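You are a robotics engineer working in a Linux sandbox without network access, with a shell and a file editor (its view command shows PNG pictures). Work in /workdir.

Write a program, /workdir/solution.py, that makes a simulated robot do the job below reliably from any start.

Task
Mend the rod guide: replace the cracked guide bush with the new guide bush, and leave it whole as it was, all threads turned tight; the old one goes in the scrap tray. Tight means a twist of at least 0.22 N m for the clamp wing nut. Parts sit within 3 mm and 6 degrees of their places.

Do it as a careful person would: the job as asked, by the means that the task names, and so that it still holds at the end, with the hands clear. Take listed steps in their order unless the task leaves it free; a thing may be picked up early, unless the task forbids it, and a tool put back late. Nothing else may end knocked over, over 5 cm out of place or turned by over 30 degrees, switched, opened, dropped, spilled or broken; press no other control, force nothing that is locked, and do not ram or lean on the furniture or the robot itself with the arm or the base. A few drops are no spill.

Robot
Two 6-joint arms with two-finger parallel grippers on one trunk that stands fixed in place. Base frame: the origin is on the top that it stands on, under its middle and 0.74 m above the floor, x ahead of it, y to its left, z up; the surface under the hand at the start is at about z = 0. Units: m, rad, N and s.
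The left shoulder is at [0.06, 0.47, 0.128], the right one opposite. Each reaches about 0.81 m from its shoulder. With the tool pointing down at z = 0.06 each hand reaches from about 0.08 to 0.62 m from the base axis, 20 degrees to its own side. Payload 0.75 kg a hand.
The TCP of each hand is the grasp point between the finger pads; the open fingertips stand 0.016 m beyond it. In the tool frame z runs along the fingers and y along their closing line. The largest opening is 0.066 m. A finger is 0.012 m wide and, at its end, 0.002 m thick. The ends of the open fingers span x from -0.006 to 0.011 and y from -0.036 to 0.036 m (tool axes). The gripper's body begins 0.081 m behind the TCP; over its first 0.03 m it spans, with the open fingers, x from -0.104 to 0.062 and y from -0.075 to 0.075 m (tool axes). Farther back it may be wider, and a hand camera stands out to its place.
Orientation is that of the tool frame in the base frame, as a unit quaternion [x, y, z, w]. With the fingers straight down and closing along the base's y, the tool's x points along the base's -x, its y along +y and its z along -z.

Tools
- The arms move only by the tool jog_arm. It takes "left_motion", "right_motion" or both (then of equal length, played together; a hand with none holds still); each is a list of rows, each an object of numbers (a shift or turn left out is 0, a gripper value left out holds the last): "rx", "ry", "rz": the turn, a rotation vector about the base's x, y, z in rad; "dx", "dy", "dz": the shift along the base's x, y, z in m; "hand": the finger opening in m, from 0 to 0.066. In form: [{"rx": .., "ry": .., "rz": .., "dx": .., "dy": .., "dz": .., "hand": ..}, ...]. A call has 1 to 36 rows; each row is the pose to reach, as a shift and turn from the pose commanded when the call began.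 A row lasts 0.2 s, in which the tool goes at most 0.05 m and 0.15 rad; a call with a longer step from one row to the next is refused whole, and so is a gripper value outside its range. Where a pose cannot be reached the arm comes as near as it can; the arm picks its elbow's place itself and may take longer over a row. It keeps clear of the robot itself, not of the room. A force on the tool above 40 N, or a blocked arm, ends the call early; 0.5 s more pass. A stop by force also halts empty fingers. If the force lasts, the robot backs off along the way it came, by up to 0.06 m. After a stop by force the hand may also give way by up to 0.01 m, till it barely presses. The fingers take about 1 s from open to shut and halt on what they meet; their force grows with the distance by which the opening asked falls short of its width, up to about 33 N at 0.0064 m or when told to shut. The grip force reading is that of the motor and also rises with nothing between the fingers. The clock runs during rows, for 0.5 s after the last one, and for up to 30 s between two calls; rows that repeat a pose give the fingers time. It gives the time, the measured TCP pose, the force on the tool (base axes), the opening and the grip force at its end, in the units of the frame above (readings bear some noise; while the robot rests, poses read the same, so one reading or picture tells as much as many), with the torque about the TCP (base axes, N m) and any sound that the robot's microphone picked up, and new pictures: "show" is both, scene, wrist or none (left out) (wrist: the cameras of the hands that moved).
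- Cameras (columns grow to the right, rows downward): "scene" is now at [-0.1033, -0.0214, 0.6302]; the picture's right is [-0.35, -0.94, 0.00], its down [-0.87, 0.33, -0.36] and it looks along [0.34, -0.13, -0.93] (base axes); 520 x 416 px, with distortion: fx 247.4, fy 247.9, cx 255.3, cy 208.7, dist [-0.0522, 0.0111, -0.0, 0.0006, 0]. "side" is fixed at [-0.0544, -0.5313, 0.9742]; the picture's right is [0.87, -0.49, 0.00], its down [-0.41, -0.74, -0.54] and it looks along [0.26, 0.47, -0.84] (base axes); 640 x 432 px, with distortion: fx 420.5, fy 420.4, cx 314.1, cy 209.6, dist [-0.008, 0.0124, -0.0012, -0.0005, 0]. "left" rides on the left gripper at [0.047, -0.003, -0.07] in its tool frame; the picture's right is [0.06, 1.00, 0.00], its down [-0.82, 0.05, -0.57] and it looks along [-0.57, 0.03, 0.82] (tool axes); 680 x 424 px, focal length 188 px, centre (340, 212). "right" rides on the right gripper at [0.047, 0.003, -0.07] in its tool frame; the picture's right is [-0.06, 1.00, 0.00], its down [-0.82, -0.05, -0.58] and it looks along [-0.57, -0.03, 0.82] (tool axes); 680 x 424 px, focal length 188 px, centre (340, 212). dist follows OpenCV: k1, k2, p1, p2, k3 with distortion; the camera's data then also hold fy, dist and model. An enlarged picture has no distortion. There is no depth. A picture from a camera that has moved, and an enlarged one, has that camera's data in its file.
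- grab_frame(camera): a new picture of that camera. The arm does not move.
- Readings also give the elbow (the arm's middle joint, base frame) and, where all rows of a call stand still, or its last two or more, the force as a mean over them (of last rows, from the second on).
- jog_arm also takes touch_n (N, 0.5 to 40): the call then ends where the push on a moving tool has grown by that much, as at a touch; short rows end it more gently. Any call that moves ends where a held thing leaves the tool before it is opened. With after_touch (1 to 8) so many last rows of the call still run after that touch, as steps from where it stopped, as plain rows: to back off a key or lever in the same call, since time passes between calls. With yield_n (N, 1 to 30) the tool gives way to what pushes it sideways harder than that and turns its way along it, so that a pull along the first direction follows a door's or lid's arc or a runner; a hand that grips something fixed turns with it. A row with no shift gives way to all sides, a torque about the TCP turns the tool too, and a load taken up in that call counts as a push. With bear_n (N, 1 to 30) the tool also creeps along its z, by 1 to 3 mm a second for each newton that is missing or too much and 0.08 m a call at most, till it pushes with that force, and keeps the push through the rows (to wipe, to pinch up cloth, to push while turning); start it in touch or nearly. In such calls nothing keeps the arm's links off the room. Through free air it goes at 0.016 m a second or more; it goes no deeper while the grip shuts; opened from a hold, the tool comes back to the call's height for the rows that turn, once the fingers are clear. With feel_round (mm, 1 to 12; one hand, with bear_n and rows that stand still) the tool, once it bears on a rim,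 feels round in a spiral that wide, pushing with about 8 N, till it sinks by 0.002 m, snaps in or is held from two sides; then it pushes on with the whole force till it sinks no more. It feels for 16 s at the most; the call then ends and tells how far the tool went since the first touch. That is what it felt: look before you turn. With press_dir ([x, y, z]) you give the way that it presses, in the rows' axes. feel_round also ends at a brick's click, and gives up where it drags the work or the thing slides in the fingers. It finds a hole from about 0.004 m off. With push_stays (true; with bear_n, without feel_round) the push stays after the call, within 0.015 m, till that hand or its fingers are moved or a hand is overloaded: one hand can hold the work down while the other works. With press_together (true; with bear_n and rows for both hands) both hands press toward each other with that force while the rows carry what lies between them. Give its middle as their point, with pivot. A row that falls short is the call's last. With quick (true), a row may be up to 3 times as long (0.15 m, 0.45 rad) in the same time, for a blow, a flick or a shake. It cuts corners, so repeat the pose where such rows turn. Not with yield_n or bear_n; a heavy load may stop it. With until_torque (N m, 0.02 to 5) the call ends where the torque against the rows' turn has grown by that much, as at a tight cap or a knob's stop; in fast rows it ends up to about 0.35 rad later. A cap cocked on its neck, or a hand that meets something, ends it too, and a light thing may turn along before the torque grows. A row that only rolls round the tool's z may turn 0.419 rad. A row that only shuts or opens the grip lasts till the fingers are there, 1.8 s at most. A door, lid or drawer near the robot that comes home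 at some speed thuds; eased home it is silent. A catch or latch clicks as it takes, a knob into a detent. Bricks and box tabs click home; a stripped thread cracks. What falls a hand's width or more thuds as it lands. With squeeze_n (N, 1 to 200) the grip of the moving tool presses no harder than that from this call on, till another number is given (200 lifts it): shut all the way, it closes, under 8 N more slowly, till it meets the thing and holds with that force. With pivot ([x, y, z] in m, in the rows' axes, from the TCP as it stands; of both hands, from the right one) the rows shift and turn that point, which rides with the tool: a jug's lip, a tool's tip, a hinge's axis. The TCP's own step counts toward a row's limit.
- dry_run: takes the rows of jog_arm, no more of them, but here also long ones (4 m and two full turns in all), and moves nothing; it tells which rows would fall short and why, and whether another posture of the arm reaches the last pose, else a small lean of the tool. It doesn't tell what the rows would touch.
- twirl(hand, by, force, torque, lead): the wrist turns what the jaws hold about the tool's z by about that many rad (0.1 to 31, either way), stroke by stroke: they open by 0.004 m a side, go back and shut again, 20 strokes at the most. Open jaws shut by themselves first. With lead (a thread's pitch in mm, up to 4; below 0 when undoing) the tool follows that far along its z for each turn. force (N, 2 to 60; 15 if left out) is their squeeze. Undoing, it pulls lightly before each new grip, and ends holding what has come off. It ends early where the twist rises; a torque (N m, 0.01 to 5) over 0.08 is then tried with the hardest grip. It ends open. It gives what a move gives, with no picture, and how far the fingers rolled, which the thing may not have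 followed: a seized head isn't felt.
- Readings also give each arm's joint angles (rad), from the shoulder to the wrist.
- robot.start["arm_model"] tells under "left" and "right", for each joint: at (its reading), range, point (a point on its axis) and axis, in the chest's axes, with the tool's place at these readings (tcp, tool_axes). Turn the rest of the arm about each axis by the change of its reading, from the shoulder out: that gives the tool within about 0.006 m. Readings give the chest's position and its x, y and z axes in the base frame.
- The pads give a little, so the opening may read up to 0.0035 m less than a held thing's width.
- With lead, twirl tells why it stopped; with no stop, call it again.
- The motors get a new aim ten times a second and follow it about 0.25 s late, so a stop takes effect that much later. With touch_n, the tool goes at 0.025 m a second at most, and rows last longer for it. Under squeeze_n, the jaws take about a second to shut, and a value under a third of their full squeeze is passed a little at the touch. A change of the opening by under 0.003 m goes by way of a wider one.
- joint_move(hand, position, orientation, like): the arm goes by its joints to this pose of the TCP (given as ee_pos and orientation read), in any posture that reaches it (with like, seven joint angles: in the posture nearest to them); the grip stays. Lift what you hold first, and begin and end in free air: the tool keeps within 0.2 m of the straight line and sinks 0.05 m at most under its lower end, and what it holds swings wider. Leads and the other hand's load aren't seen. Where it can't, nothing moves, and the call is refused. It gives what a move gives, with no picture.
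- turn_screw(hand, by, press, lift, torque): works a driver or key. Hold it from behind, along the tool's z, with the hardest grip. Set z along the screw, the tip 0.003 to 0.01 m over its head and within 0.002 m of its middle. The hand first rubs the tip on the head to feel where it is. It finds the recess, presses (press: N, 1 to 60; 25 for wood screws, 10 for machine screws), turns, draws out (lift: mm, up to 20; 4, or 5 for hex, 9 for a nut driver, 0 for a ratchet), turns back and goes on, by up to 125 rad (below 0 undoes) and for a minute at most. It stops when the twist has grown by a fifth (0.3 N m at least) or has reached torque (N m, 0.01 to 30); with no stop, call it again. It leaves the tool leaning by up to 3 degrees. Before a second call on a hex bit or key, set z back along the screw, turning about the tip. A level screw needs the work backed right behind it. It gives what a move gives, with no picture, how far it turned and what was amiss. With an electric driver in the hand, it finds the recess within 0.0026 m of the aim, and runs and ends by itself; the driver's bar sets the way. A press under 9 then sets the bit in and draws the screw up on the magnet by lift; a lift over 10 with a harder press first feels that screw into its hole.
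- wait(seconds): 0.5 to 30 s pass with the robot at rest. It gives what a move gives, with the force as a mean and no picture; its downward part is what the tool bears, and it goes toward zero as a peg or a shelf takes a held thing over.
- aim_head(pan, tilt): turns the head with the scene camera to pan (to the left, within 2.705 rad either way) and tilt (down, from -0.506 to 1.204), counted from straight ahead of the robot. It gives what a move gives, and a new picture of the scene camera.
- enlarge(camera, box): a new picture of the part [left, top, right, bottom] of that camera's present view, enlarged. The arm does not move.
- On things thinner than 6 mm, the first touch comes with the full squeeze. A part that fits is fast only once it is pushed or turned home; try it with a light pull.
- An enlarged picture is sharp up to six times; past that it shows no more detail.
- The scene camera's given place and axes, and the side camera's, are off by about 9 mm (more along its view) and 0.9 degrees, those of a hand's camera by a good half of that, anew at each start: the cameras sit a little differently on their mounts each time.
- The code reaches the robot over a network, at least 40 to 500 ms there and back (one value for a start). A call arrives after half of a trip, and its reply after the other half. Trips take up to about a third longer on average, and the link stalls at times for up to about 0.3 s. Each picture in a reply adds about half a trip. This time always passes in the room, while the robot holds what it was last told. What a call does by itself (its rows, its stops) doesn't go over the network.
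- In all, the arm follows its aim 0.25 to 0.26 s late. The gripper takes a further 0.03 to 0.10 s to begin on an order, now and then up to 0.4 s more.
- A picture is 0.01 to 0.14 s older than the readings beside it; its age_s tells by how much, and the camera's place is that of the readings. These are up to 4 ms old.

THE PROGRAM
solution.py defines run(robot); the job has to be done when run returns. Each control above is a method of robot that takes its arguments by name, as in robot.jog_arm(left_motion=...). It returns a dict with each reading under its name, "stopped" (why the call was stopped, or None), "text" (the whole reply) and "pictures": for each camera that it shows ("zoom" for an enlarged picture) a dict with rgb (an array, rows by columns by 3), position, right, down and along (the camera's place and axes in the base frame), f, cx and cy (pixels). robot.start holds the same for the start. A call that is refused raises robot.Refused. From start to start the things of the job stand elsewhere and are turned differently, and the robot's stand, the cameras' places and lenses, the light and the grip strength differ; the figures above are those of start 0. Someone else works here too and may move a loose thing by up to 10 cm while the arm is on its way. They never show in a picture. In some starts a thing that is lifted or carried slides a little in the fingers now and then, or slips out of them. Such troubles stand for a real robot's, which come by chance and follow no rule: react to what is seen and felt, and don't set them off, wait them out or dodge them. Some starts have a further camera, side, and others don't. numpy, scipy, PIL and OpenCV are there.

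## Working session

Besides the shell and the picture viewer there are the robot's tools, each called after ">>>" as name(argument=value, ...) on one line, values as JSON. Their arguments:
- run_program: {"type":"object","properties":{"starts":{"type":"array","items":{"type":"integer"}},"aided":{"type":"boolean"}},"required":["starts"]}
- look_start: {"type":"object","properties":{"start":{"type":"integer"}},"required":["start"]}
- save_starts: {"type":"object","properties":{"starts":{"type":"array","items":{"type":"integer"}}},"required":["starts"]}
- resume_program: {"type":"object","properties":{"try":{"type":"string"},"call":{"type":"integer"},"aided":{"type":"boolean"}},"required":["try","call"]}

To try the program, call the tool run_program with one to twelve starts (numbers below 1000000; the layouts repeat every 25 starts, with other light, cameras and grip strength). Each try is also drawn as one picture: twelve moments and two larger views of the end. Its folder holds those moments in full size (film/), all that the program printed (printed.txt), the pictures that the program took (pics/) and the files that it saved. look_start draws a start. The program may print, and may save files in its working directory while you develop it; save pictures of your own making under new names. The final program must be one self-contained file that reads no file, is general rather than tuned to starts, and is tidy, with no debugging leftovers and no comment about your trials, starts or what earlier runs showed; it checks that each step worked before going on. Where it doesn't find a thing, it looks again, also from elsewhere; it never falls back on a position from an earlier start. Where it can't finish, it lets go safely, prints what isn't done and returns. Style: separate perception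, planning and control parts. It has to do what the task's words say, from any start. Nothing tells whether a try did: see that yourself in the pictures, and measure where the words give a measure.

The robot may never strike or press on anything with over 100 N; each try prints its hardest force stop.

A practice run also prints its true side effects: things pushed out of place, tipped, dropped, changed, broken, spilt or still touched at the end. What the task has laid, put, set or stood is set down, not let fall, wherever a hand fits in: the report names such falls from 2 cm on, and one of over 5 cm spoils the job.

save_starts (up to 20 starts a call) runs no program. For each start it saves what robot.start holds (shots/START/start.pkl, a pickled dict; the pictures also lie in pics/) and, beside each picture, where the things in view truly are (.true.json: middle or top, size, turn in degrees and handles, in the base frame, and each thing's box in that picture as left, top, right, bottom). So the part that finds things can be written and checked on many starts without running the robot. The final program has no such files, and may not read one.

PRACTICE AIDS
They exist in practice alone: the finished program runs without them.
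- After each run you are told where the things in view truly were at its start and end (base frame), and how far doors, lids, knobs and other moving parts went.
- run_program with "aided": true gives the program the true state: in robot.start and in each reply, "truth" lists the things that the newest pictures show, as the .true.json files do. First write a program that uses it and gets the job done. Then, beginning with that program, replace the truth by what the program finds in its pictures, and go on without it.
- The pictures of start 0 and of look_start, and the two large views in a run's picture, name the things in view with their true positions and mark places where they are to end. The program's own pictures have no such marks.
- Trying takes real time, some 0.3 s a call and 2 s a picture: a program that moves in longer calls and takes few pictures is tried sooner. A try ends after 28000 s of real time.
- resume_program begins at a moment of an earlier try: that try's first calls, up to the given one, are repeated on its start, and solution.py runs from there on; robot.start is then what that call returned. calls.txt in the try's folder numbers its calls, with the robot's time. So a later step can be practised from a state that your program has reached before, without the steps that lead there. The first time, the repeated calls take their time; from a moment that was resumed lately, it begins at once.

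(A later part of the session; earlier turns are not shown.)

```bash
cd /workdir && cat src/f_*.py src/h_*.py src/n_*.py src/z_*.py
```

```text
# ----------------------------------------------------------------------------
# Perception: what is known of the things
# ----------------------------------------------------------------------------

class Table:
    pose, up = np.eye(4), Z


class Part:
    """A thing whose pose T is kept in the frame of its holder: the table, the guide or a hand."""

    up = Z

    def __init__(self, name, kind, holder=None, T=None, seat=None):
        self.name, self.kind, self.holder, self.T, self.seat = name, kind, holder, T, seat
        self.as_built = self.lost = False
        self.grasp, self.tries = None, []

    @property
    def pose(self):
        return self.holder.pose @ self.T

    @property
    def middle(self):
        return apply(self.pose, self.kind.middle)

    def put(self, holder, where=None):
        self.T = inv(holder.pose) @ (self.pose if where is None else where)
        self.holder, self.as_built, self.lost = holder, False, False
        x = self.T[:3, 0]
        if self.kind.round_about_x and abs(x[2]) < 0.9:
            z = unit(holder.up - x * (x @ holder.up))
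            self.T[:3, :3] = np.column_stack([x, np.cross(z, x), z])


class Find:
    """A pose at which a view seems to show a part, and how well the view bears that out."""

    def __init__(self, view, T, rating):
        self.view, self.T, self.rating = view, T, rating


def best_first(finds):
    return sorted(finds, key=lambda find: -find.rating)


def grounded(view, kind, T):
    """A part's pose, slid along the line of sight until it rests on the table, if it nearly does."""
    height, ray = apply(T, kind.points)[:, 2].min(), (T - view.camera)[:3, 3]
    return pose(-ray * height / ray[2]) @ T if height < 3.5 * MM else T


class Bench:
    """The things of the job, and measuring them in pictures."""

    SURE, GOOD, FAIR = 0.8, 0.7, 0.58
    PROVEN, LIKELY = 0.6, 0.37
    PERCHES = mm((-40, 0, 58), (-40, -28, 62), (-40, 28, 62), (-8, -18, 30), (-8, 18, 30), (24, -18, 30), (24, 18, 30))

    def __init__(self):
        self.guide = guide = Part("rod guide", BASE)
        self.tray = Part("scrap tray", TRAY)
        self.new_bush = Part("new bush", BUSH, seat=SADDLE)
        self.rod = Part("rod", ROD, guide, pose(Z * ROD_HEIGHT))
        self.clamp = Part("clamp", CLAMP, guide, pose(SADDLE), SADDLE)
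        self.old_bush = Part("cracked bush", OLD_BUSH, guide, pose(SADDLE), SADDLE)
        self.nuts = [Part("wing nut", NUT, guide, pose(stud + Z * CLAMP_TOP), stud + Z * CLAMP_TOP) for stud in STUDS]
        self.parts = [guide, self.tray, self.new_bush, self.rod, self.clamp, self.old_bush, *self.nuts]
        self.rod.as_built = self.clamp.as_built = self.old_bush.as_built = True

    def known(self, *left_out):
        return [p for p in self.parts if self.guide.holder and p.holder and not p.lost and p not in left_out]

    def others(self, *left_out):
        """All that is known but the parts named, as one body in the room's frame."""
        return Body(*[Placed(part.kind.body, part.pose) for part in self.known(*left_out)])

    def cloud(self, *left_out):
        """Points on the edges of all that is known but the parts named."""
        return np.vstack([apply(part.pose, part.kind.points) for part in self.known(*left_out)])

    def whole_guide(self):
        """The guide with the parts that have not been moved, and everything else."""
        built = [p for p in self.parts if p.as_built]
        return Body(BASE.body, *[Placed(p.kind.body, p.T) for p in built]), self.others(self.guide, *built)

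    def over_guide(self, point, margin):
        return (np.abs(apply(inv(self.guide.pose), point)[:2]) < mm(100, 65) + margin).all()

    def sight(self, hand, view, insist):
        """Fits the guide in a hand's view, and so corrects both its pose and the hand's. Tells if it was found."""
        G, (body, others) = self.guide.pose, self.whole_guide()
        fit = refine(view, body, G, spread_of(4, 4, 1.2, 1.2), others, spacing=4.0)
        first = hand.bearings.seen_at is None
        if insist and (first or fit.share < self.GOOD):
            wide = wide_fit(view, body, BASE.middle, G, spread_of(30, 9, 3.5, 6) * (1 if first else 0.6), others)
            fit = max(fit, wide, key=lambda f: f.share)
        note("sight", round(fit.share, 2), fit.count, mmdeg(difference(G, fit.T)), pic=(view, body, fit, others))
        if fit.share < (self.FAIR if insist else self.GOOD) or fit.count < 60:
            return False
        seen = hand.mount @ inv(view.camera) @ fit.T
        self.guide.T = hand.bearings.learn(hand.arm.joints, G, seen, fit.information)
        view.camera = hand.camera
        return True

    def measure(self, view, part, spread):
        """Fits a part near its known pose, and keeps the result if it is good."""
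        kind, start, others = part.kind, part.pose, self.others(part)
        fit = refine(view, kind.body, start, spread, others)
        if fit.share < self.SURE:
            trials = [start] + scattered(start, kind.middle, 1.5 * spread, 80)
            wide = best_fit(view, kind.body, kind.middle, trials, 3 * spread[0], spread, others)
            fit = wide if wide.share > fit.share + 0.04 else fit
        note("measure", part.name, round(fit.share, 2), fit.count, mmdeg(difference(start, fit.T)), pic=(view, kind.body, fit, others), keep=(self, part, spread))
        if fit.share >= self.FAIR:
            part.put(part.holder, grounded(view, kind, fit.T) if part.holder is Table and kind.tumbles else fit.T)
        return fit.share >= self.FAIR

    def places(self, view, part, near):
        """The points of a view at which a part may lie, the likeliest first: by colour, or on the guide."""
        kind, plan = part.kind, Plan(view, 0.015)
        mask = plan.coloured(kind.colour) if kind.colour else plan.standing_out() * ~plan.coloured("blue")
        if kind.tumbles and not kind.colour:
            mask = mask * (1 - 0.3 * plan.bare()) * ~plan.covered(self.others(part))
        patches = plan.patches(mask, kind.radius if kind.colour else 0.016, 8 if kind.colour else 40)
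        places = [(norm(patch - near[:2]) - 0.25 * merit, np.r_[patch, 0.015]) for patch, merit in patches]
        if part.holder and kind.tumbles:
            perches = apply(self.guide.pose, [part.seat + kind.middle, *self.PERCHES])
            places += [(norm((perch - near)[:2]) - 0.04 * (k == 0), perch) for k, perch in enumerate(perches)]
            places.append((0.0, near))
        return [place for _, place in sorted(places, key=lambda pair: pair[0]) if view.overlooks(place)][:10]

    def search(self, view, part, near, closer):
        """The finds of a part anywhere in a view, the best first. closer(point, radius) gives a closer view."""
        kind, finds = part.kind, []

        def places():
            """The likely places, and then those of the best finds so far, which may have been off centre."""
            yield from self.places(view, part, near)
            yield from [apply(find.T, kind.middle) for find in best_first(finds)[:2]]
        for place in places():
            zoom = closer(place, 0.016 + 1.45 * kind.radius)
            finds.append((self.find_tumbled if kind.tumbles else self.find_standing)(zoom, part, place))
            note("search", part.name, round(finds[-1].rating, 2), mmdeg(difference(np.eye(4), finds[-1].T)), pic=(zoom, part.kind.body, Fit(finds[-1].T, finds[-1].rating), self.others(part)), keep=(self, part, place))
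            expected = norm((apply(finds[-1].T, kind.middle) - near)[:2]) < 0.03
            if finds[-1].rating >= (self.PROVEN - 0.12 * expected if kind.tumbles else self.SURE):
                break
        return [find for find in best_first(finds) if find.rating >= (self.LIKELY if kind.tumbles else self.FAIR)]

    def find_standing(self, view, part, place):
        """Fits a large thing that stands level on the table near a place, turned any way."""
        kind = part.kind
        body, others = self.whole_guide() if part is self.guide else (kind.body, self.others(part))
        trials = [flat_pose(*place[:2], 0, yaw) for yaw in np.arange(0, kind.period, 7.5 * DEG)]
        fit = best_fit(view, body, kind.middle, trials, 0.012 + 0.45 * kind.radius, spread_of(10, 6, 0.5, 5), others)
        return Find(view, flat_pose(*fit.T[:2, 3], 0, heading(fit.T[:3, 0])), fit.share * (fit.count >= 60))

    def find_tumbled(self, view, part, place):
        """Fits a small part that lies near a place in any way: on its seat, on the table or on something."""
        kind, rng = part.kind, np.random.default_rng(0)
        spread, others, pixel = spread_of(6, 8, 10, 10), self.others(part), view.pixels(place)
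        highest, trials = CLAMP_TOP if self.over_guide(place, 0.03) else PLATE_TOP, []
        for k in range(600):
            tumble = turn(kind.tumbles[k % len(kind.tumbles)] * np.pi / 2)
            rotation = turn(Z * rng.uniform(0, 2 * np.pi)) @ turn(rng.normal(0, 1 if k % 5 == 0 else 0.15, 3)) @ tumble
            floor = highest * rng.uniform() ** 2 if k % 2 else rng.uniform(place[2] - 0.02, place[2])
            rest = raised(kind.resting(rotation), max(floor, 0))
            trials.append(pose(view.on_level(pixel, apply(rest, kind.middle)[2]) * (1, 1, 0)) @ rest)
        trials += [self.guide.pose @ flat_pose(*(part.seat + Z * z), yaw * DEG)
                   for z in mm(0, 7) for yaw in range(0, 180, 15)]
        leaders = slid_home(view, kind.body, kind.middle, trials, 0.006 + 0.5 * kind.radius)[:8] or trials[:1]
        trials = [T for leader in leaders for T in scattered(leader, kind.middle, 0.7 * spread, 16)] + leaders

        def finds(trials, count):
            fits = leading_fits(view, kind.body, kind.middle, trials, 0.004, spread, others, count)
            return [self.rate(view, part, fit.T) for fit in fits]
        best = best_first(finds(trials, 10))[0]
        turned = [turned_about(best.T, kind.middle, best.T[:3, axis] * angle)
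                  for axis in range(3) for angle in (-np.pi / 2, np.pi / 2, np.pi)]
        return best_first([best, *finds(turned, 4), *finds([depth_reversed(view, best.T, kind.middle)], 1)])[0]

    def rate(self, view, part, T):
        """A pose as a find. It counts for nothing if the colour is wrong, or if it is that of the part's twin."""
        kind, pixel = part.kind, view.pixels(apply(T, part.kind.middle))
        twins = [p.middle for p in self.parts if p.kind is kind and p is not part and not p.lost]
        taken = any(norm(view.pixels(twin) - pixel) < 0.6 * kind.radius * view.scale(twin) for twin in twins)
        _, red, blue = view.tones(view.pixels(apply(T, 0.75 * kind.points))[None])
        wrong = taken or (COLOURS["yellow"](red, blue).mean() > 0.5) != (kind.colour == "yellow")
        return Find(view, T, 0.0 if wrong else proof(view, kind.body, T, self.others(part)))

    def confirm(self, view, part, find):
        """A find fitted anew in a view from another side, and rated by how well it then suits both views."""
        kind, others, spread, finds = part.kind, self.others(part), spread_of(5, 8, 10, 10), []
        trials = [find.T] + scattered(find.T, kind.middle, spread, 120)
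        poses = [fit.T for fit in leading_fits(view, kind.body, kind.middle, trials, 0.012, spread, others)]
        for T in poses + [self.find_tumbled(view, part, apply(find.T, kind.middle)).T]:
            again = best_fit(find.view, kind.body, kind.middle, [T], 0.004, spread_of(1.5, 1.5, 1.5, 1.5), others).T
            both = self.rate(view, part, T).rating * self.rate(find.view, part, again).rating
            finds.append(Find(view, T, np.sqrt(both)))
        note("confirm", part.name, round(find.rating, 2), np.array([f.rating for f in finds]), mmdeg(difference(np.eye(4), best_first(finds)[0].T)), pic=(view, kind.body, Fit(best_first(finds)[0].T, best_first(finds)[0].rating), others), keep=(self, part, find.T))
        return best_first(finds)[0]

    def found(self, part, T):
        """Takes note of a part's pose after a search, and of whether it sits on its seat in the guide."""
        if part.holder and part.kind.period == np.pi and part.pose[:3, 0] @ T[:3, 0] < 0:
            T = T @ flat_pose(0, 0, 0, np.pi)
        off = apply(inv(self.guide.pose), T[:3, 3]) - part.seat if part.kind.tumbles else X
        part.put(self.guide if norm(off[:2]) < 4 * MM and off[2] > -6 * MM else Table, T)


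class Bearings:
    """Where the tool truly is, given the joints' readings: a Kalman filter fed by sightings of the guide.

    Its state: an offset for each joint, a shift of the arm's foot, a small rest (shift, turn) that holds
    only near the posture of the latest sighting, and the guide's slide on the table since that sighting.
    """

    REST = np.r_[[0.5 * MM] * 3, [0.15 * DEG] * 3]
    CREEP = np.r_[0.4 * MM, 0.4 * MM, 0.2 * DEG]
    SHOVE = np.r_[0.02, 0.02, 10 * DEG]

    def __init__(self, chain):
        self.chain = chain
        self.state = np.zeros(18)
        spread = np.r_[3 * DEG, [1.8 * DEG] * 5, 0.012, 0.012, 0.004, self.REST, np.zeros(3)]
        self.covariance = np.diag(spread ** 2)
        self.seen_at = None

    def _fading(self, q):
        return 0.0 if self.seen_at is None else float(np.exp(-2 * norm((q - self.seen_at)[:5])))

    def true_pose(self, q):
        rest = self.state[9:15] * self._fading(q)
        T = self.chain.tool_pose(q + self.state[:6])
        return pose(T[:3, 3] + self.state[6:9] + rest[:3], turn(rest[3:]) @ T[:3, :3])

    def joints_for(self, T, near):
        """The readings at which the tool is truly at T, or None."""
        q = np.array(near, float)
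        for _ in range(2):
            rest = self.state[9:15] * self._fading(q)
            goal = pose(T[:3, 3] - self.state[6:9] - rest[:3], turn(-rest[3:]) @ T[:3, :3])
            q = self.chain.solve(goal, q + self.state[:6])
            if q is None:
                return None
            q = q - self.state[:6]
        return q

    def _slope(self, q, guide):
        """The guide's seeming motion, in its own axes, per unit of state."""
        motion = np.hstack([self.chain.forward(q + self.state[:6])[1], np.eye(6)[:, :3], np.eye(6)])
        shift = motion[:3] + np.cross(motion[3:].T, guide[:3, 3] - self.true_pose(q)[:3, 3]).T
        back = -guide[:3, :3].T
        return np.hstack([np.vstack([back @ shift, back @ motion[3:]]), np.eye(6)[:, [0, 1, 5]]])

    def learn(self, q, guide, seen, information):
        """Takes in the guide's pose as seen from the tool. Returns the guide's pose on the table."""
        noise = np.linalg.inv(information / 6 + np.diag(1 / np.r_[[0.01] * 3, [0.05] * 3] ** 2))
        noise += np.diag(np.r_[[0.1 * MM] * 3, [0.05 * DEG] * 3] ** 2)
        fading = self._fading(q)
        scale = np.r_[np.ones(9), [fading] * 6, np.ones(3)]
        covariance = self.covariance * np.outer(scale, scale)
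        covariance += np.diag(np.r_[np.zeros(9), self.REST ** 2 * max(1 - fading ** 2, 0.2), self.CREEP ** 2])
        prior = self.state = self.state * scale
        self.seen_at = q
        for attempt in range(3):
            H = self._slope(q, guide)
            moved = guide @ flat_pose(*self.state[15:17], 0, self.state[17])
            surprise = difference(inv(self.true_pose(q)) @ moved, seen) + H @ (self.state - prior)
            if attempt == 0 and surprise @ np.linalg.solve(H @ covariance @ H.T + noise, surprise) > 20:
                covariance[15:, 15:] += np.diag(self.SHOVE ** 2)
            gain = covariance @ H.T @ np.linalg.inv(H @ covariance @ H.T + noise)
            self.state = prior + gain @ surprise
        self.covariance = covariance - gain @ H @ covariance
        slide, self.state[15:] = self.state[15:].copy(), 0
        return guide @ flat_pose(*slide[:2], 0, slide[2])


# ----------------------------------------------------------------------------
# The job
# ----------------------------------------------------------------------------

def seated(part, place, axis):
    """Whether a part lies at this pose in its holder's frame, with this axis of its own in line."""
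    off, middle = inv(place) @ part.T, part.kind.middle
    shift, askew = apply(off, middle) - middle, norm(np.cross(off[:3, :3] @ axis, axis))
    return norm(shift[:2]) < 2.8 * MM and abs(shift[2]) < 4.5 * MM and askew < 5 * DEG


class Job(Threading):
    """The steps. Each can be begun again after a trouble, and goes on from how things then are."""

    ROD_PULL = 0.075
    TRIES = 8

    def steps(self):
        return [("find the things", self.prepare),
                ("take the first wing nut off", lambda: self.take_nut_off(0)),
                ("take the second wing nut off", lambda: self.take_nut_off(1)),
                ("take the clamp off", self.take_clamp_off),
                ("draw the rod back", lambda: self.slide_rod(self.ROD_PULL, 5 * MM)),
                ("put the cracked bush in the tray", self.scrap_old_bush),
                ("fit the new bush", self.fit_new_bush),
                ("push the rod home", lambda: self.slide_rod(0.0, 1.2 * MM)),
                ("put the clamp on", self.put_clamp_on),
                ("screw the first wing nut tight", lambda: self.put_nut_on(0)),
                ("screw the second wing nut tight", lambda: self.put_nut_on(1)),
                ("stand clear", self.free_hands)]

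    def prepare(self):
        for hand in (self.left, self.right):
            self.park(hand)
            if not (hand.calibrate() or hand.calibrate()):
                raise Trouble(f"the {hand.side} camera does not show its fingers clearly")
        for part in (self.bench.guide, self.bench.tray, self.bench.new_bush):
            self.survey(part)
        self.take_bearings(self.right)

    def hand_for(self, part, places):
        return self.able_hands(part, [self.bench.guide.pose @ place for place in places])[0]

    def nut_places(self, index):
        """The poses at which a nut's thread begins."""
        return [flat_pose(*STUDS[index][:2], CLAMP_TOP + self.THREAD, k * np.pi / 4) for k in range(8)]

    def take_nut_off(self, index):
        nut = self.bench.nuts[index]
        hand = self.hand_for(nut, self.nut_places(index))
        if nut.holder is self.bench.guide:
            self.unscrew(hand, nut, STUDS[index])
        self.put_aside(self.fetch(nut), nut, hand)

    def take_clamp_off(self):
        clamp = self.bench.clamp
        self.put_aside(self.fetch(clamp), clamp, self.hand_for(clamp, [pose(SADDLE)]))

    def slide_rod(self, to, within):
        rod, guide = self.bench.rod, self.bench.guide
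        hand = self.hand_for(rod, [pose(Z * ROD_HEIGHT)])
        self.use(hand)
        for _ in range(4):
            self.seize(hand, rod, [guide.pose @ pose((to, 0, ROD_HEIGHT))])
            for most in [4 * MM] + [0.02] * 10:
                at = (inv(guide.pose) @ rod.pose)[0, 3]
                if abs(to - at) < within / 2:
                    break
                goal = guide.pose @ pose((at + np.clip(to - at, -most, most), 0, ROD_HEIGHT)) @ inv(rod.T)
                self.look(hand, hand.go(goal, speed=0.008, free=False, show="wrist"))
                note("rod", mmdeg(difference(guide.pose, rod.pose)), ft(hand))
            self.let_go(hand, rod, guide, True)
            note("rod at", mmdeg(difference(np.eye(4), rod.T)))
            if abs(rod.T[0, 3] - to) < within:
                return
        raise Trouble("the rod does not slide")

    def scrapped(self):
        bush = self.bench.old_bush
        at = apply(inv(self.bench.tray.pose), bush.middle)
        return bush.holder is Table and np.abs(at[:2]).max() < 0.05 and at[2] < 0.035

    def scrap_old_bush(self):
        bush, tray = self.bench.old_bush, self.bench.tray
        if self.scrapped():
            return
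        hand = self.fetch(bush, [raised(tray.pose, BUSH_RADIUS)], anyhow=True)
        rest = best_rest(bush.kind, bush.grasp, bush.T, [0 * X])
        for _ in range(3):
            before = tray.middle
            places = [tray.pose @ flat_pose(0, 0, TRAY_FLOOR, k * np.pi / 2) @ rest.T for k in range(4)]
            place = places[self.room.easiest(hand, [[P @ inv(bush.T)] for P in places])]
            view = self.look(hand, self.travel(hand, raised(place, 0.09) @ inv(bush.T), show="wrist"), False)
            if not self.bench.measure(view, tray, spread_of(6, 4, 1, 3)):
                raise Trouble("the scrap tray is not where it was", tray)
            if norm((tray.middle - before)[:2]) < 0.012:
                break
        self.lower(hand, bush, place, rest.pressed)
        self.let_go(hand, bush, Table, False)
        if not self.scrapped():
            raise Trouble("the cracked bush is not in the tray")

    def fit(self, part, places, mouth):
        hand = self.fetch(part, [self.bench.guide.pose @ place for place in places])
        self.insert(hand, part, places, mouth)

    def fit_new_bush(self):
        bush = self.bench.new_bush
        self.fit(bush, [flat_pose(*SADDLE, yaw) for yaw in (0, np.pi)], 0.016)
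        if not seated(bush, pose(SADDLE), X):
            raise Trouble("the new bush does not sit in the saddle")

    def put_clamp_on(self):
        clamp = self.bench.clamp
        self.fit(clamp, [pose(SADDLE)], STUD_TOP - SADDLE[2])
        if not seated(clamp, pose(SADDLE), Y):
            raise Trouble("the clamp does not sit on the saddle")

    def put_nut_on(self, index):
        nut, places, start = self.bench.nuts[index], self.nut_places(index), CLAMP_TOP + self.THREAD
        if nut.holder is not self.bench.guide or nut.T[2, 3] > start + 2.5 * MM:
            self.fit(nut, places, STUD_TOP - start)
        self.screw_down(self.hand_for(nut, places), nut, STUDS[index])

    def free_hands(self):
        """Lets go of what is fixed, takes note of what has been lost, and parks the hands."""
        for hand in (self.left, self.right):
            part = self.load(hand)
            if hand.arm.blocked and part is not self.bench.rod:
                self.back_off(hand)
            if part is self.bench.rod:
                part.put(self.bench.guide)
            elif part:
                hand.grip(0.0)
                if hand.opening < part.grasp.width - 4.5 * MM:
                    part.put(Table, raised(part.pose, 0.015 - part.middle[2]))
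                    part.lost = True
            if not self.load(hand):
                hand.grip(max(hand.opening, 0.044))
            self.park(hand)

    def regroup(self, missing):
        """After a trouble: finds the guide again, and then whatever is not where it was thought to be."""
        bench = self.bench
        self.free_hands()
        self.sides.rotate()
        if bench.guide.holder is None:
            return
        if missing is bench.guide:
            self.survey(missing)
        view = self.take_bearings(self.right)
        if missing is bench.tray:
            self.survey(missing)
        elif missing is bench.rod:
            bench.measure(view, missing, spread_of(25, 1, 1, 1))
        elif missing and missing.kind.tumbles and missing.holder in (Table, bench.guide):
            missing.lost = True
        for part in bench.parts:
            if part.lost:
                self.locate(part)

    def attempt(self, step):
        trouble = None
        for _ in range(self.TRIES):
            try:
                if trouble:
                    self.regroup(trouble.missing)
                return step()
            except Trouble as new_trouble:
                trouble = new_trouble
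                note("TROUBLE", trouble)
        raise trouble

    def give_up(self):
        """Sets down what is held and stands clear, as far as that can still be done."""
        unloading = [lambda hand=hand: self.unload(hand) for hand in (self.left, self.right)]
        for action in (self.free_hands, *unloading, self.free_hands):
            try:
                action()
            except Trouble as trouble:
                print(f"While standing clear: {trouble}.")

    def unload(self, hand):
        if self.load(hand):
            self.put_aside(hand, self.load(hand), hand)


def run(robot):
    job = Job(Link(robot))
    steps = job.steps()
    for index, (_, step) in enumerate(steps):
        try:
            job.attempt(step)
        except Trouble as trouble:
            job.give_up()
            print(f"Stopped, because {trouble}. Not done: {'; '.join(name for name, _ in steps[index:])}.")
            return
    print("The rod guide has its new bush, both wing nuts are tight, and the cracked bush is in the tray.")
```

```bash
cd /workdir && cat src/a_*.py src/c_*.py src/e_*.py; cat tmp/q3.py
```

```text
from collections import deque
from itertools import product

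import cv2
import numpy as np
from scipy.spatial.transform import Rotation

MM = 0.001
DEG = np.pi / 180
X, Y, Z = np.eye(3)


# ----------------------------------------------------------------------------
# Geometry: poses are 4 x 4 matrices
# ----------------------------------------------------------------------------

def pose(position=(0, 0, 0), rotation=None):
    T = np.eye(4)
    T[:3, 3] = position
    if rotation is not None:
        T[:3, :3] = rotation
    return T


def turn(vector):
    return Rotation.from_rotvec(np.asarray(vector, float)).as_matrix()


def turn_vector(rotation):
    return Rotation.from_matrix(rotation[:3, :3]).as_rotvec()


def flat_pose(x, y, z=0.0, yaw=0.0):
    return pose((x, y, z), turn(Z * yaw))


def raised(T, height):
    return pose(Z * height) @ T


def inv(T):
    R = T[:3, :3].T
    return pose(-R @ T[:3, 3], R)


def apply(T, points):
    return np.asarray(points, float) @ T[:3, :3].T + T[:3, 3]


def nudge(step):
    """Small motion (shift, turn) as a pose."""
    return pose(step[:3], turn(step[3:]))


def difference(A, B):
    """The motion (shift, turn) in the axes of A that leads from A to B."""
    D = inv(A) @ B
    return np.r_[D[:3, 3], turn_vector(D)]


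def unit(v):
    v = np.asarray(v, float)
    return v / np.maximum(np.linalg.norm(v, axis=-1, keepdims=True), 1e-12)


def norm(v):
    return float(np.linalg.norm(v))


def wrap(angle, period=2 * np.pi):
    return (angle + period / 2) % period - period / 2


def heading(vector):
    return float(np.arctan2(vector[1], vector[0]))


def pointing_down(yaw):
    """Tool axes with the fingers straight down and the tool's x at this heading."""
    c, s = np.cos(yaw), np.sin(yaw)
    return np.array([[c, s, 0], [s, -c, 0], [0, 0, -1.0]])


# ----------------------------------------------------------------------------
# Models. The guide's frame: origin under the plate's middle, x along the rod to its knob
# ----------------------------------------------------------------------------

def mm(*values):
    return np.array(values, float) * MM


PLATE_TOP = 12 * MM
ROD_HEIGHT = 42 * MM
CLAMP_TOP = 59 * MM
STUD_TOP = 77.5 * MM
TRAY_FLOOR = 4 * MM
SADDLE = mm(-40, 0, 42)
STUDS = (mm(-40, -42, 0), mm(-40, 42, 0))
HUB_RADIUS = 9 * MM
HUB_HEIGHT = 12 * MM
BUSH_LENGTH = 35 * MM
BUSH_RADIUS = 17 * MM
KNOB = mm(103, 0, 0)
KNOB_RADIUS = 11 * MM


def base_model():
    rim = [((6, 26), (82, 26)), ((-54, 58), (-24, 58))]
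    shapes = [
        box(mm(-100, 100), mm(-65, 65), mm(0, 12)),
        Lines([(mm(a[0], s * a[1], 18), mm(b[0], s * b[1], 18)) for a, b in rim for s in (-1, 1)]),
        Lines([(mm(92.3, -15, 18), mm(92.3, 15, 18)), (mm(-63, -45, 18), mm(-63, 45, 18))]),
        box(mm(-63, -17), mm(-58, 58), mm(12, 18), drawn=False),
        box(mm(-17, 92.3), mm(-26, 26), mm(12, 18), drawn=False),
        box(mm(42.6, 64.3), mm(-16, 16), mm(18, 57.7)),
        box(mm(-52, -28), mm(-54, 54), mm(18, 28), drawn=False),
    ]
    for s in (-1, 1):
        corners = [mm(-52, s * 14, 42), mm(-52, s * 54, 42), mm(-28, s * 54, 42), mm(-28, s * 14, 42)]
        shapes += [
            box(mm(-52, -28), np.sort(mm(s * 14, s * 54)), mm(18, 42), drawn=False),
            Lines(list(zip(corners, corners[1:])) + [(c, c - mm(0, 0, 24)) for c in corners[1:3]]),
            Cylinder(mm(-40, s * 42, 42), mm(-40, s * 42, STUD_TOP / MM), 4 * MM, rims=(False, True)),
        ]
    return Body(*shapes)


def nut_model():
    """Origin in the middle of the underside, wings along x."""
    wing = [(8.8, 3.5), (17.95, 8.45), (20.15, 19.4), (19.3, 21.8), (16.75, 23.45), (12.7, 23.55), (10.7, 21.9),
            (7.3, 12)]
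    wings = [Prism([mm(s * x, -2, z) for x, z in wing], mm(0, 4, 0), rounded=True) for s in (-1, 1)]
    hub = Cylinder(np.zeros(3), Z * HUB_HEIGHT, HUB_RADIUS, taper=0.35 * MM)
    return Body(hub, *[Ring(Z * z, Z, 5.15 * MM) for z in (0, HUB_HEIGHT)], *wings)


def clamp_model():
    """Origin in the middle of the underside, long side along y."""
    arch = [(-13.5 * np.cos(a), 13.5 * np.sin(a)) for a in np.linspace(0, np.pi, 7)]
    underside = [(-54, 0), *arch, (54, 0)]
    outline = [*underside, (54, 17), (-54, 17), (-54, 0)]
    edges = [(mm(x, *a), mm(x, *b)) for x in (-12, 12) for a, b in zip(outline, outline[1:])]
    edges += [(mm(-12, s * y, z), mm(12, s * y, z)) for s in (-1, 1) for y, z in ((13.5, 0), (54, 0), (54, 17))]
    slices = [Prism([mm(-12, *p) for p in (a, b, (b[0], 17), (a[0], 17))], mm(24, 0, 0), drawn=False)
              for a, b in zip(underside, underside[1:])]
    holes = [Ring(mm(0, y, z), Z, 5 * MM) for y in (-42, 42) for z in (0, 17)]
    return Body(Lines(edges), *slices, *holes)


def bush_model():
    """Origin in the middle, bore along x."""
    flanges = [Cylinder(mm(s * 12.9, 0, 0), X * s * BUSH_LENGTH / 2, BUSH_RADIUS) for s in (-1, 1)]
    return Body(Cylinder(mm(-12.9, 0, 0), mm(12.9, 0, 0), 13 * MM, rims=(False, False)), *flanges)


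def rod_model():
    """Origin on the rod's axis, over the plate's middle when the rod is at its place."""
    return Body(
        Cylinder(mm(-77, 0, 0), mm(72.5, 0, 0), 7 * MM, rims=(False, False)),
        Cylinder(mm(72.5, 0, 0), mm(77.7, 0, 0), 11 * MM),
        Cylinder(mm(77.7, 0, 0), mm(94, 0, 0), 5 * MM, rims=(False, False)),
        Ball(KNOB, KNOB_RADIUS))


def tray_model():
    """Origin in the middle of the underside."""
    edges = [(mm(r, -r, z), mm(r, r, z)) for r, z in ((65.5, 0), (65.5, 29.5), (61.5, TRAY_FLOOR / MM))]
    wall = Body(box(mm(61.5, 65.5), mm(-65.5, 65.5), mm(0, 29.5), drawn=False), Lines(edges))
    return Body(*[Placed(wall, flat_pose(0, 0, 0, k * np.pi / 2)) for k in range(4)])


class Kind:
    """A sort of thing: its shape, how it looks, and the quarter turns by which it may have tumbled."""

    def __init__(self, body, middle, radius, tumbles=(), colour=None, period=np.pi, round_about_x=False):
        self.body, self.middle, self.radius = body, middle, radius
        self.tumbles, self.colour, self.period, self.round_about_x = tumbles, colour, period, round_about_x
        self.points = body.edges(np.ones(3), 3 * MM)[0]

    def resting(self, rotation):
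        """The pose at which the thing, so turned, touches the table with its middle over the origin."""
        x, y, _ = rotation @ self.middle
        return pose((-x, -y, -(self.points @ rotation[2]).min()), rotation)


BASE = Kind(base_model(), mm(0, 0, 12), 0.11, colour="blue", period=2 * np.pi)
TRAY = Kind(tray_model(), mm(0, 0, 15), 0.08, colour="red", period=np.pi / 2)
ROD = Kind(rod_model(), mm(60, 0, 0), 0.06, round_about_x=True)
BUSH = Kind(bush_model(), mm(0, 0, 0), 0.022, [0 * Y, Y], "yellow", round_about_x=True)
OLD_BUSH = Kind(bush_model(), mm(0, 0, 0), 0.022, BUSH.tumbles, round_about_x=True)
CLAMP = Kind(clamp_model(), mm(0, 0, 8.5), 0.056, [0 * Y, Y, 2 * Y])
NUT = Kind(nut_model(), mm(0, 0, 12), 0.022, [0 * X, X, X])

FINGER_END = 16 * MM
FULL_OPENING = 66 * MM
GRIPPER = np.array([mm(x, s * y, -90) for s in (-1, 1) for x, y in (
    (-104, 8), (-98, 28), (-70, 35), (-45, 55), (-22, 75), (8, 76), (36, 68), (60, 48), (62, 16))[::s]])


def gripper_model(opening):
    """The gripper's body with a margin, and the linkage between it and the fingers, in the tool's frame."""
    outline = cv2.convexHull(GRIPPER[:, :2].astype(np.float32))[:, 0] * 1.08
    linkage = box(mm(-27, 24), mm(-46, 46) + (-opening / 2, opening / 2), mm(-81, -32))
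    return Body(Prism([(x, y, -75 * MM) for x, y in outline], -Z * 0.15), linkage)


def finger_edges(opening):
    """The straight edges of both fingers that the hand's camera sees, in the tool's frame."""
    segments = []
    for s in (-1, 1):
        corners = mm((-1.05, -0.1, 16), (8.75, 0, 16.1), (-21.3, 5.65, -40), (8.75, 1.6, 16.1), (14.8, 15.1, -14))
        near, far, root, back, ridge = (corners + Y * opening / 2) * (1, s, 1)
        for a, b, first, last in ((near, far, 0.12, 0.88), (near, root, 0.03, 0.9), (back, ridge, 0.05, 0.9)):
            segments.append((a + first * (b - a), a + last * (b - a)))
    return Body(Lines(segments))


FINGER_SECTIONS = ((16, -1, 9, 2), (6, -5, 11, 6), (-4, -8, 13, 11), (-14, -12, 15, 15), (-26, -16, 19, 34),
                   (-38, -21, 23, 46))
FINGER = np.array([mm(x, y, z) for z, left, right, thick in FINGER_SECTIONS
                   for x in np.linspace(left, right, 3) for y in np.linspace(0, thick, 3)])


def finger_skin(opening):
    """Points all over the fingers' outsides."""
    return np.vstack([(FINGER + Y * opening / 2) * (1, s, 1) for s in (-1, 1)])


def finger_hulls(opening):
    """Points whose convex hulls cover the fingers."""
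    tip = mm((-1.4, 0, 16), (8.4, 0, 16), (8.4, 1.6, 16), (14.3, 15.1, -14), (14.3, 3, -14),
             (-27, 7, -54), (-27, 34, -54), (20, 34, -54), (20, 7, -54))
    root = mm((14.3, 15.1, -14), (14.3, 3, -14), (19, 34, -22), (23, 48, -38), (24, 52, -58), (24, 7, -58),
              (-27, 7, -58), (-27, 52, -58))
    return [(part + Y * opening / 2) * (1, s, 1) for part in (tip, root) for s in (-1, 1)]


def nominal_mount(side):
    """The hand camera's pose in the tool's frame, as drawn."""
    s = 1 if side == "right" else -1
    axes = np.array([(-0.0596 * s, 0.9982, 0), (-0.8167, -0.0487 * s, -0.5749), (-0.5739, -0.0344 * s, 0.8182)])
    return pose(mm(47.2, 2.8 * s, -69.8), Rotation.from_matrix(axes.T).as_matrix())


def find_mount(side, shots):
    """The hand camera's true pose in the tool's frame, from (view, opening) pairs; None if unsure."""
    drawn = inv(nominal_mount(side))
    view, opening = shots[0]
    candidates = []
    for depth in np.arange(-0.04, 0.041, 0.002):
        T = pose(Z * depth) @ drawn
        outline = Outline(view, finger_edges(opening), T, spacing=5)
        outline.keep(outline.points[:, 2] > -5 * MM)
        if len(outline.points) > 8:
            shift, evidence = outline.best_shift(T, 45, 2, 3)
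            candidates.append((evidence, pose(np.r_[shift * (0.09 + depth) / view.f, 0]) @ T))
    T = max(candidates, key=lambda c: c[0])[1]
    stiffness = np.diag(1 / np.r_[[0.03] * 3, [0.7 * DEG] * 3] ** 2)
    for reach in (10, 7, 5, 3, 2, 2):
        outlines = [Outline(v, finger_edges(w), T, spacing=5) for v, w in shots]
        found = [o.search(T, reach) for o in outlines]
        for scale in (0.6 * reach, 0.3 * reach):
            information, pull, met = stiffness.copy(), stiffness @ difference(drawn, T), []
            for outline, (targets, normals, weight) in zip(outlines, found):
                residual, jacobian = outline.misfit(T, targets, normals)
                w = weight / (1 + (residual / scale) ** 2) ** 2
                information += jacobian.T @ (w[:, None] * jacobian)
                pull += jacobian.T @ (w * residual)
                met += list((weight > 0) & (np.abs(residual) < 1.2))
            T = T @ nudge(-np.linalg.solve(information, pull))
    return inv(T) if np.mean(met) > 0.7 else None


def block_fingers(view, mount, opening):
    for hull in finger_hulls(opening):
        points = apply(inv(mount), hull)
        points[:, 2] = np.maximum(points[:, 2], 4 * MM)
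        cv2.fillConvexPoly(view.blocked, cv2.convexHull(view.project(points).astype(np.int32)), 1)
    view.blocked = cv2.dilate(view.blocked, np.ones((7, 7), np.uint8))


COLOURS = {"blue": lambda red, blue: (red < -0.07) & (blue > 0.03),
           "red": lambda red, blue: red > 0.38,
           "yellow": lambda red, blue: (blue < -0.95) & (red < 0.6)}


class Plan:
    """A picture laid flat on the table, to pick out colours and free room."""

    CELL = 3 * MM
    POINTS = np.stack(np.meshgrid(np.arange(-0.12, 0.63, CELL), np.arange(-0.51, 0.51, CELL), indexing="ij"), -1)

    def __init__(self, view, height=0.0):
        points = np.dstack([self.POINTS, np.full(self.POINTS.shape[:2], height)])
        pixels = view.pixels(points)
        self.eye, self.points = view.camera[:3, 3], points
        self.seen = view.free(pixels) & (apply(inv(view.camera), points)[..., 2] > 0.02)
        self.light, self.red, self.blue = view.tones(pixels)

    def coloured(self, colour):
        return COLOURS[colour](self.red, self.blue) & self.seen

    def standing_out(self):
        """Where the colour differs from that all round."""
        tones = np.dstack([self.light * 40, self.red * 160 + 128, self.blue * 80 + 128])
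        tones = np.clip(tones, 0, 255).astype(np.uint8)
        contrast = np.linalg.norm(tones - cv2.medianBlur(tones, 25).astype(float), axis=2)
        return np.clip(contrast / 16 - 0.4, 0, 1) * self.seen

    def covered(self, body):
        """The cells that a body hides, and those next to them."""
        coarse = self.points[::2, ::2]
        hidden = body.hides(self.eye, coarse.reshape(-1, 3)).reshape(coarse.shape[:2])
        hidden = cv2.resize(hidden.astype(np.uint8), self.seen.shape[::-1], interpolation=cv2.INTER_NEAREST)
        return cv2.dilate(hidden, np.ones((5, 5), np.uint8)) > 0

    def bare(self):
        """Where the table's wood shows."""
        woody = self.seen & (self.red > 0.03) & (self.red < 0.35) & (self.blue < -0.2) & (self.blue > -0.7)
        if not woody.any():
            return woody
        red, blue = self.red - np.median(self.red[woody]), self.blue - np.median(self.blue[woody])
        wood = self.seen & (np.abs(red) < 0.13) & (blue > -0.3) & (blue < 0.15)
        return cv2.medianBlur(wood.astype(np.uint8), 3) > 0

    def patches(self, mask, radius, count):
        """The middles of the patches of about this radius that stand out most, and by how much they do."""
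        mask = mask.astype(np.float32)
        inner, outer = (cv2.GaussianBlur(mask, (0, 0), k * radius / self.CELL) for k in (0.5, 1.2))
        merit, found = inner - outer, []
        while len(found) < count and merit.max() > 0.06:
            middle = self.POINTS[np.unravel_index(merit.argmax(), merit.shape)]
            found.append((middle, float(merit.max())))
            merit[np.linalg.norm(self.POINTS - middle, axis=2) < 1.5 * radius] = 0
        return found

    @classmethod
    def depth(cls, mask):
        """How far inside the mask each cell lies; below zero outside it."""
        inside, outside = (cv2.distanceTransform(m.astype(np.uint8), cv2.DIST_L2, 5) for m in (mask, ~mask))
        return np.clip(inside - outside, -1e3, 1e3) * cls.CELL

    @classmethod
    def read(cls, chart, points):
        cells = np.round((np.asarray(points)[..., :2] - cls.POINTS[0, 0]) / cls.CELL).astype(int)
        cells = np.clip(cells, 0, np.array(chart.shape) - 1)
        return chart[cells[..., 0], cells[..., 1]]

    @classmethod
    def within(cls, T, low, high):
        """The cells under a rectangle in the frame T."""
        local = (cls.POINTS - T[:2, 3]) @ T[:2, :2]
        return ((local > low) & (local < high)).all(-1)
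import sys; sys.path.insert(0,'/workdir')
from ds import *
GROOVE = Body(Lines([(mm(-10, y, 0), mm(10, y, 0)) for y in (-13.5, 13.5)]))
def rims(view,T,others,reach=3):
    over = turned_about(T, CLAMP.middle, T[:3, 1] * np.pi)
    on_back = T if T[2, 2] < 0 else over
    seen = inv(view.camera) @ on_back
    o = Outline(view, GROOVE, seen,[Placed(others,inv(on_back))],2.0)
    if len(o.points)<8: return None
    c=view.coarseness(T[:3,3]); t,n,w=o.search(seen,reach*c)
    across, along = (np.linalg.norm(np.subtract(*view.sample(view.smooth, [t + way, t - way])), axis=1) for way in (1.5 * n, n[:, ::-1] * (1.5, -1.5)))
    return len(o.points),round(float((w>0).mean()),2),round(float(w.mean()),2),round(float((w*(along<.3*across)).mean()),2)
if __name__=='__main__':
  R=[r for p in('023_*','027_*','030_*','032_*') for r in records(p) if r['kind']=='CLAMP']
  up=[];dn=[]
  for r in R:
    T=r['T']; tr=trues(r); h=r['state'][r['index']][4]
    if abs(T[2,2])<.8 or not tr or r['share']<.37: continue
    c,tilt=tr[0]
    if norm((c-apply(T,CLAMP.middle))[:2])>.02: continue
    v,b,part=restore(r); x=rims(v,T,b.others(part))
    if x is None: continue
    (up if tilt<40 else dn if tilt>140 else []).append((x[::-1],r['id'],r['what'],h,round(r['share'],2),'thinks '+('up' if T[2,2]>0 else 'down')))
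  print(len(up),len(dn))
  for u in sorted(up)[-14:]: print('UP',u)
  for u in sorted(dn): print('DN',u)
```

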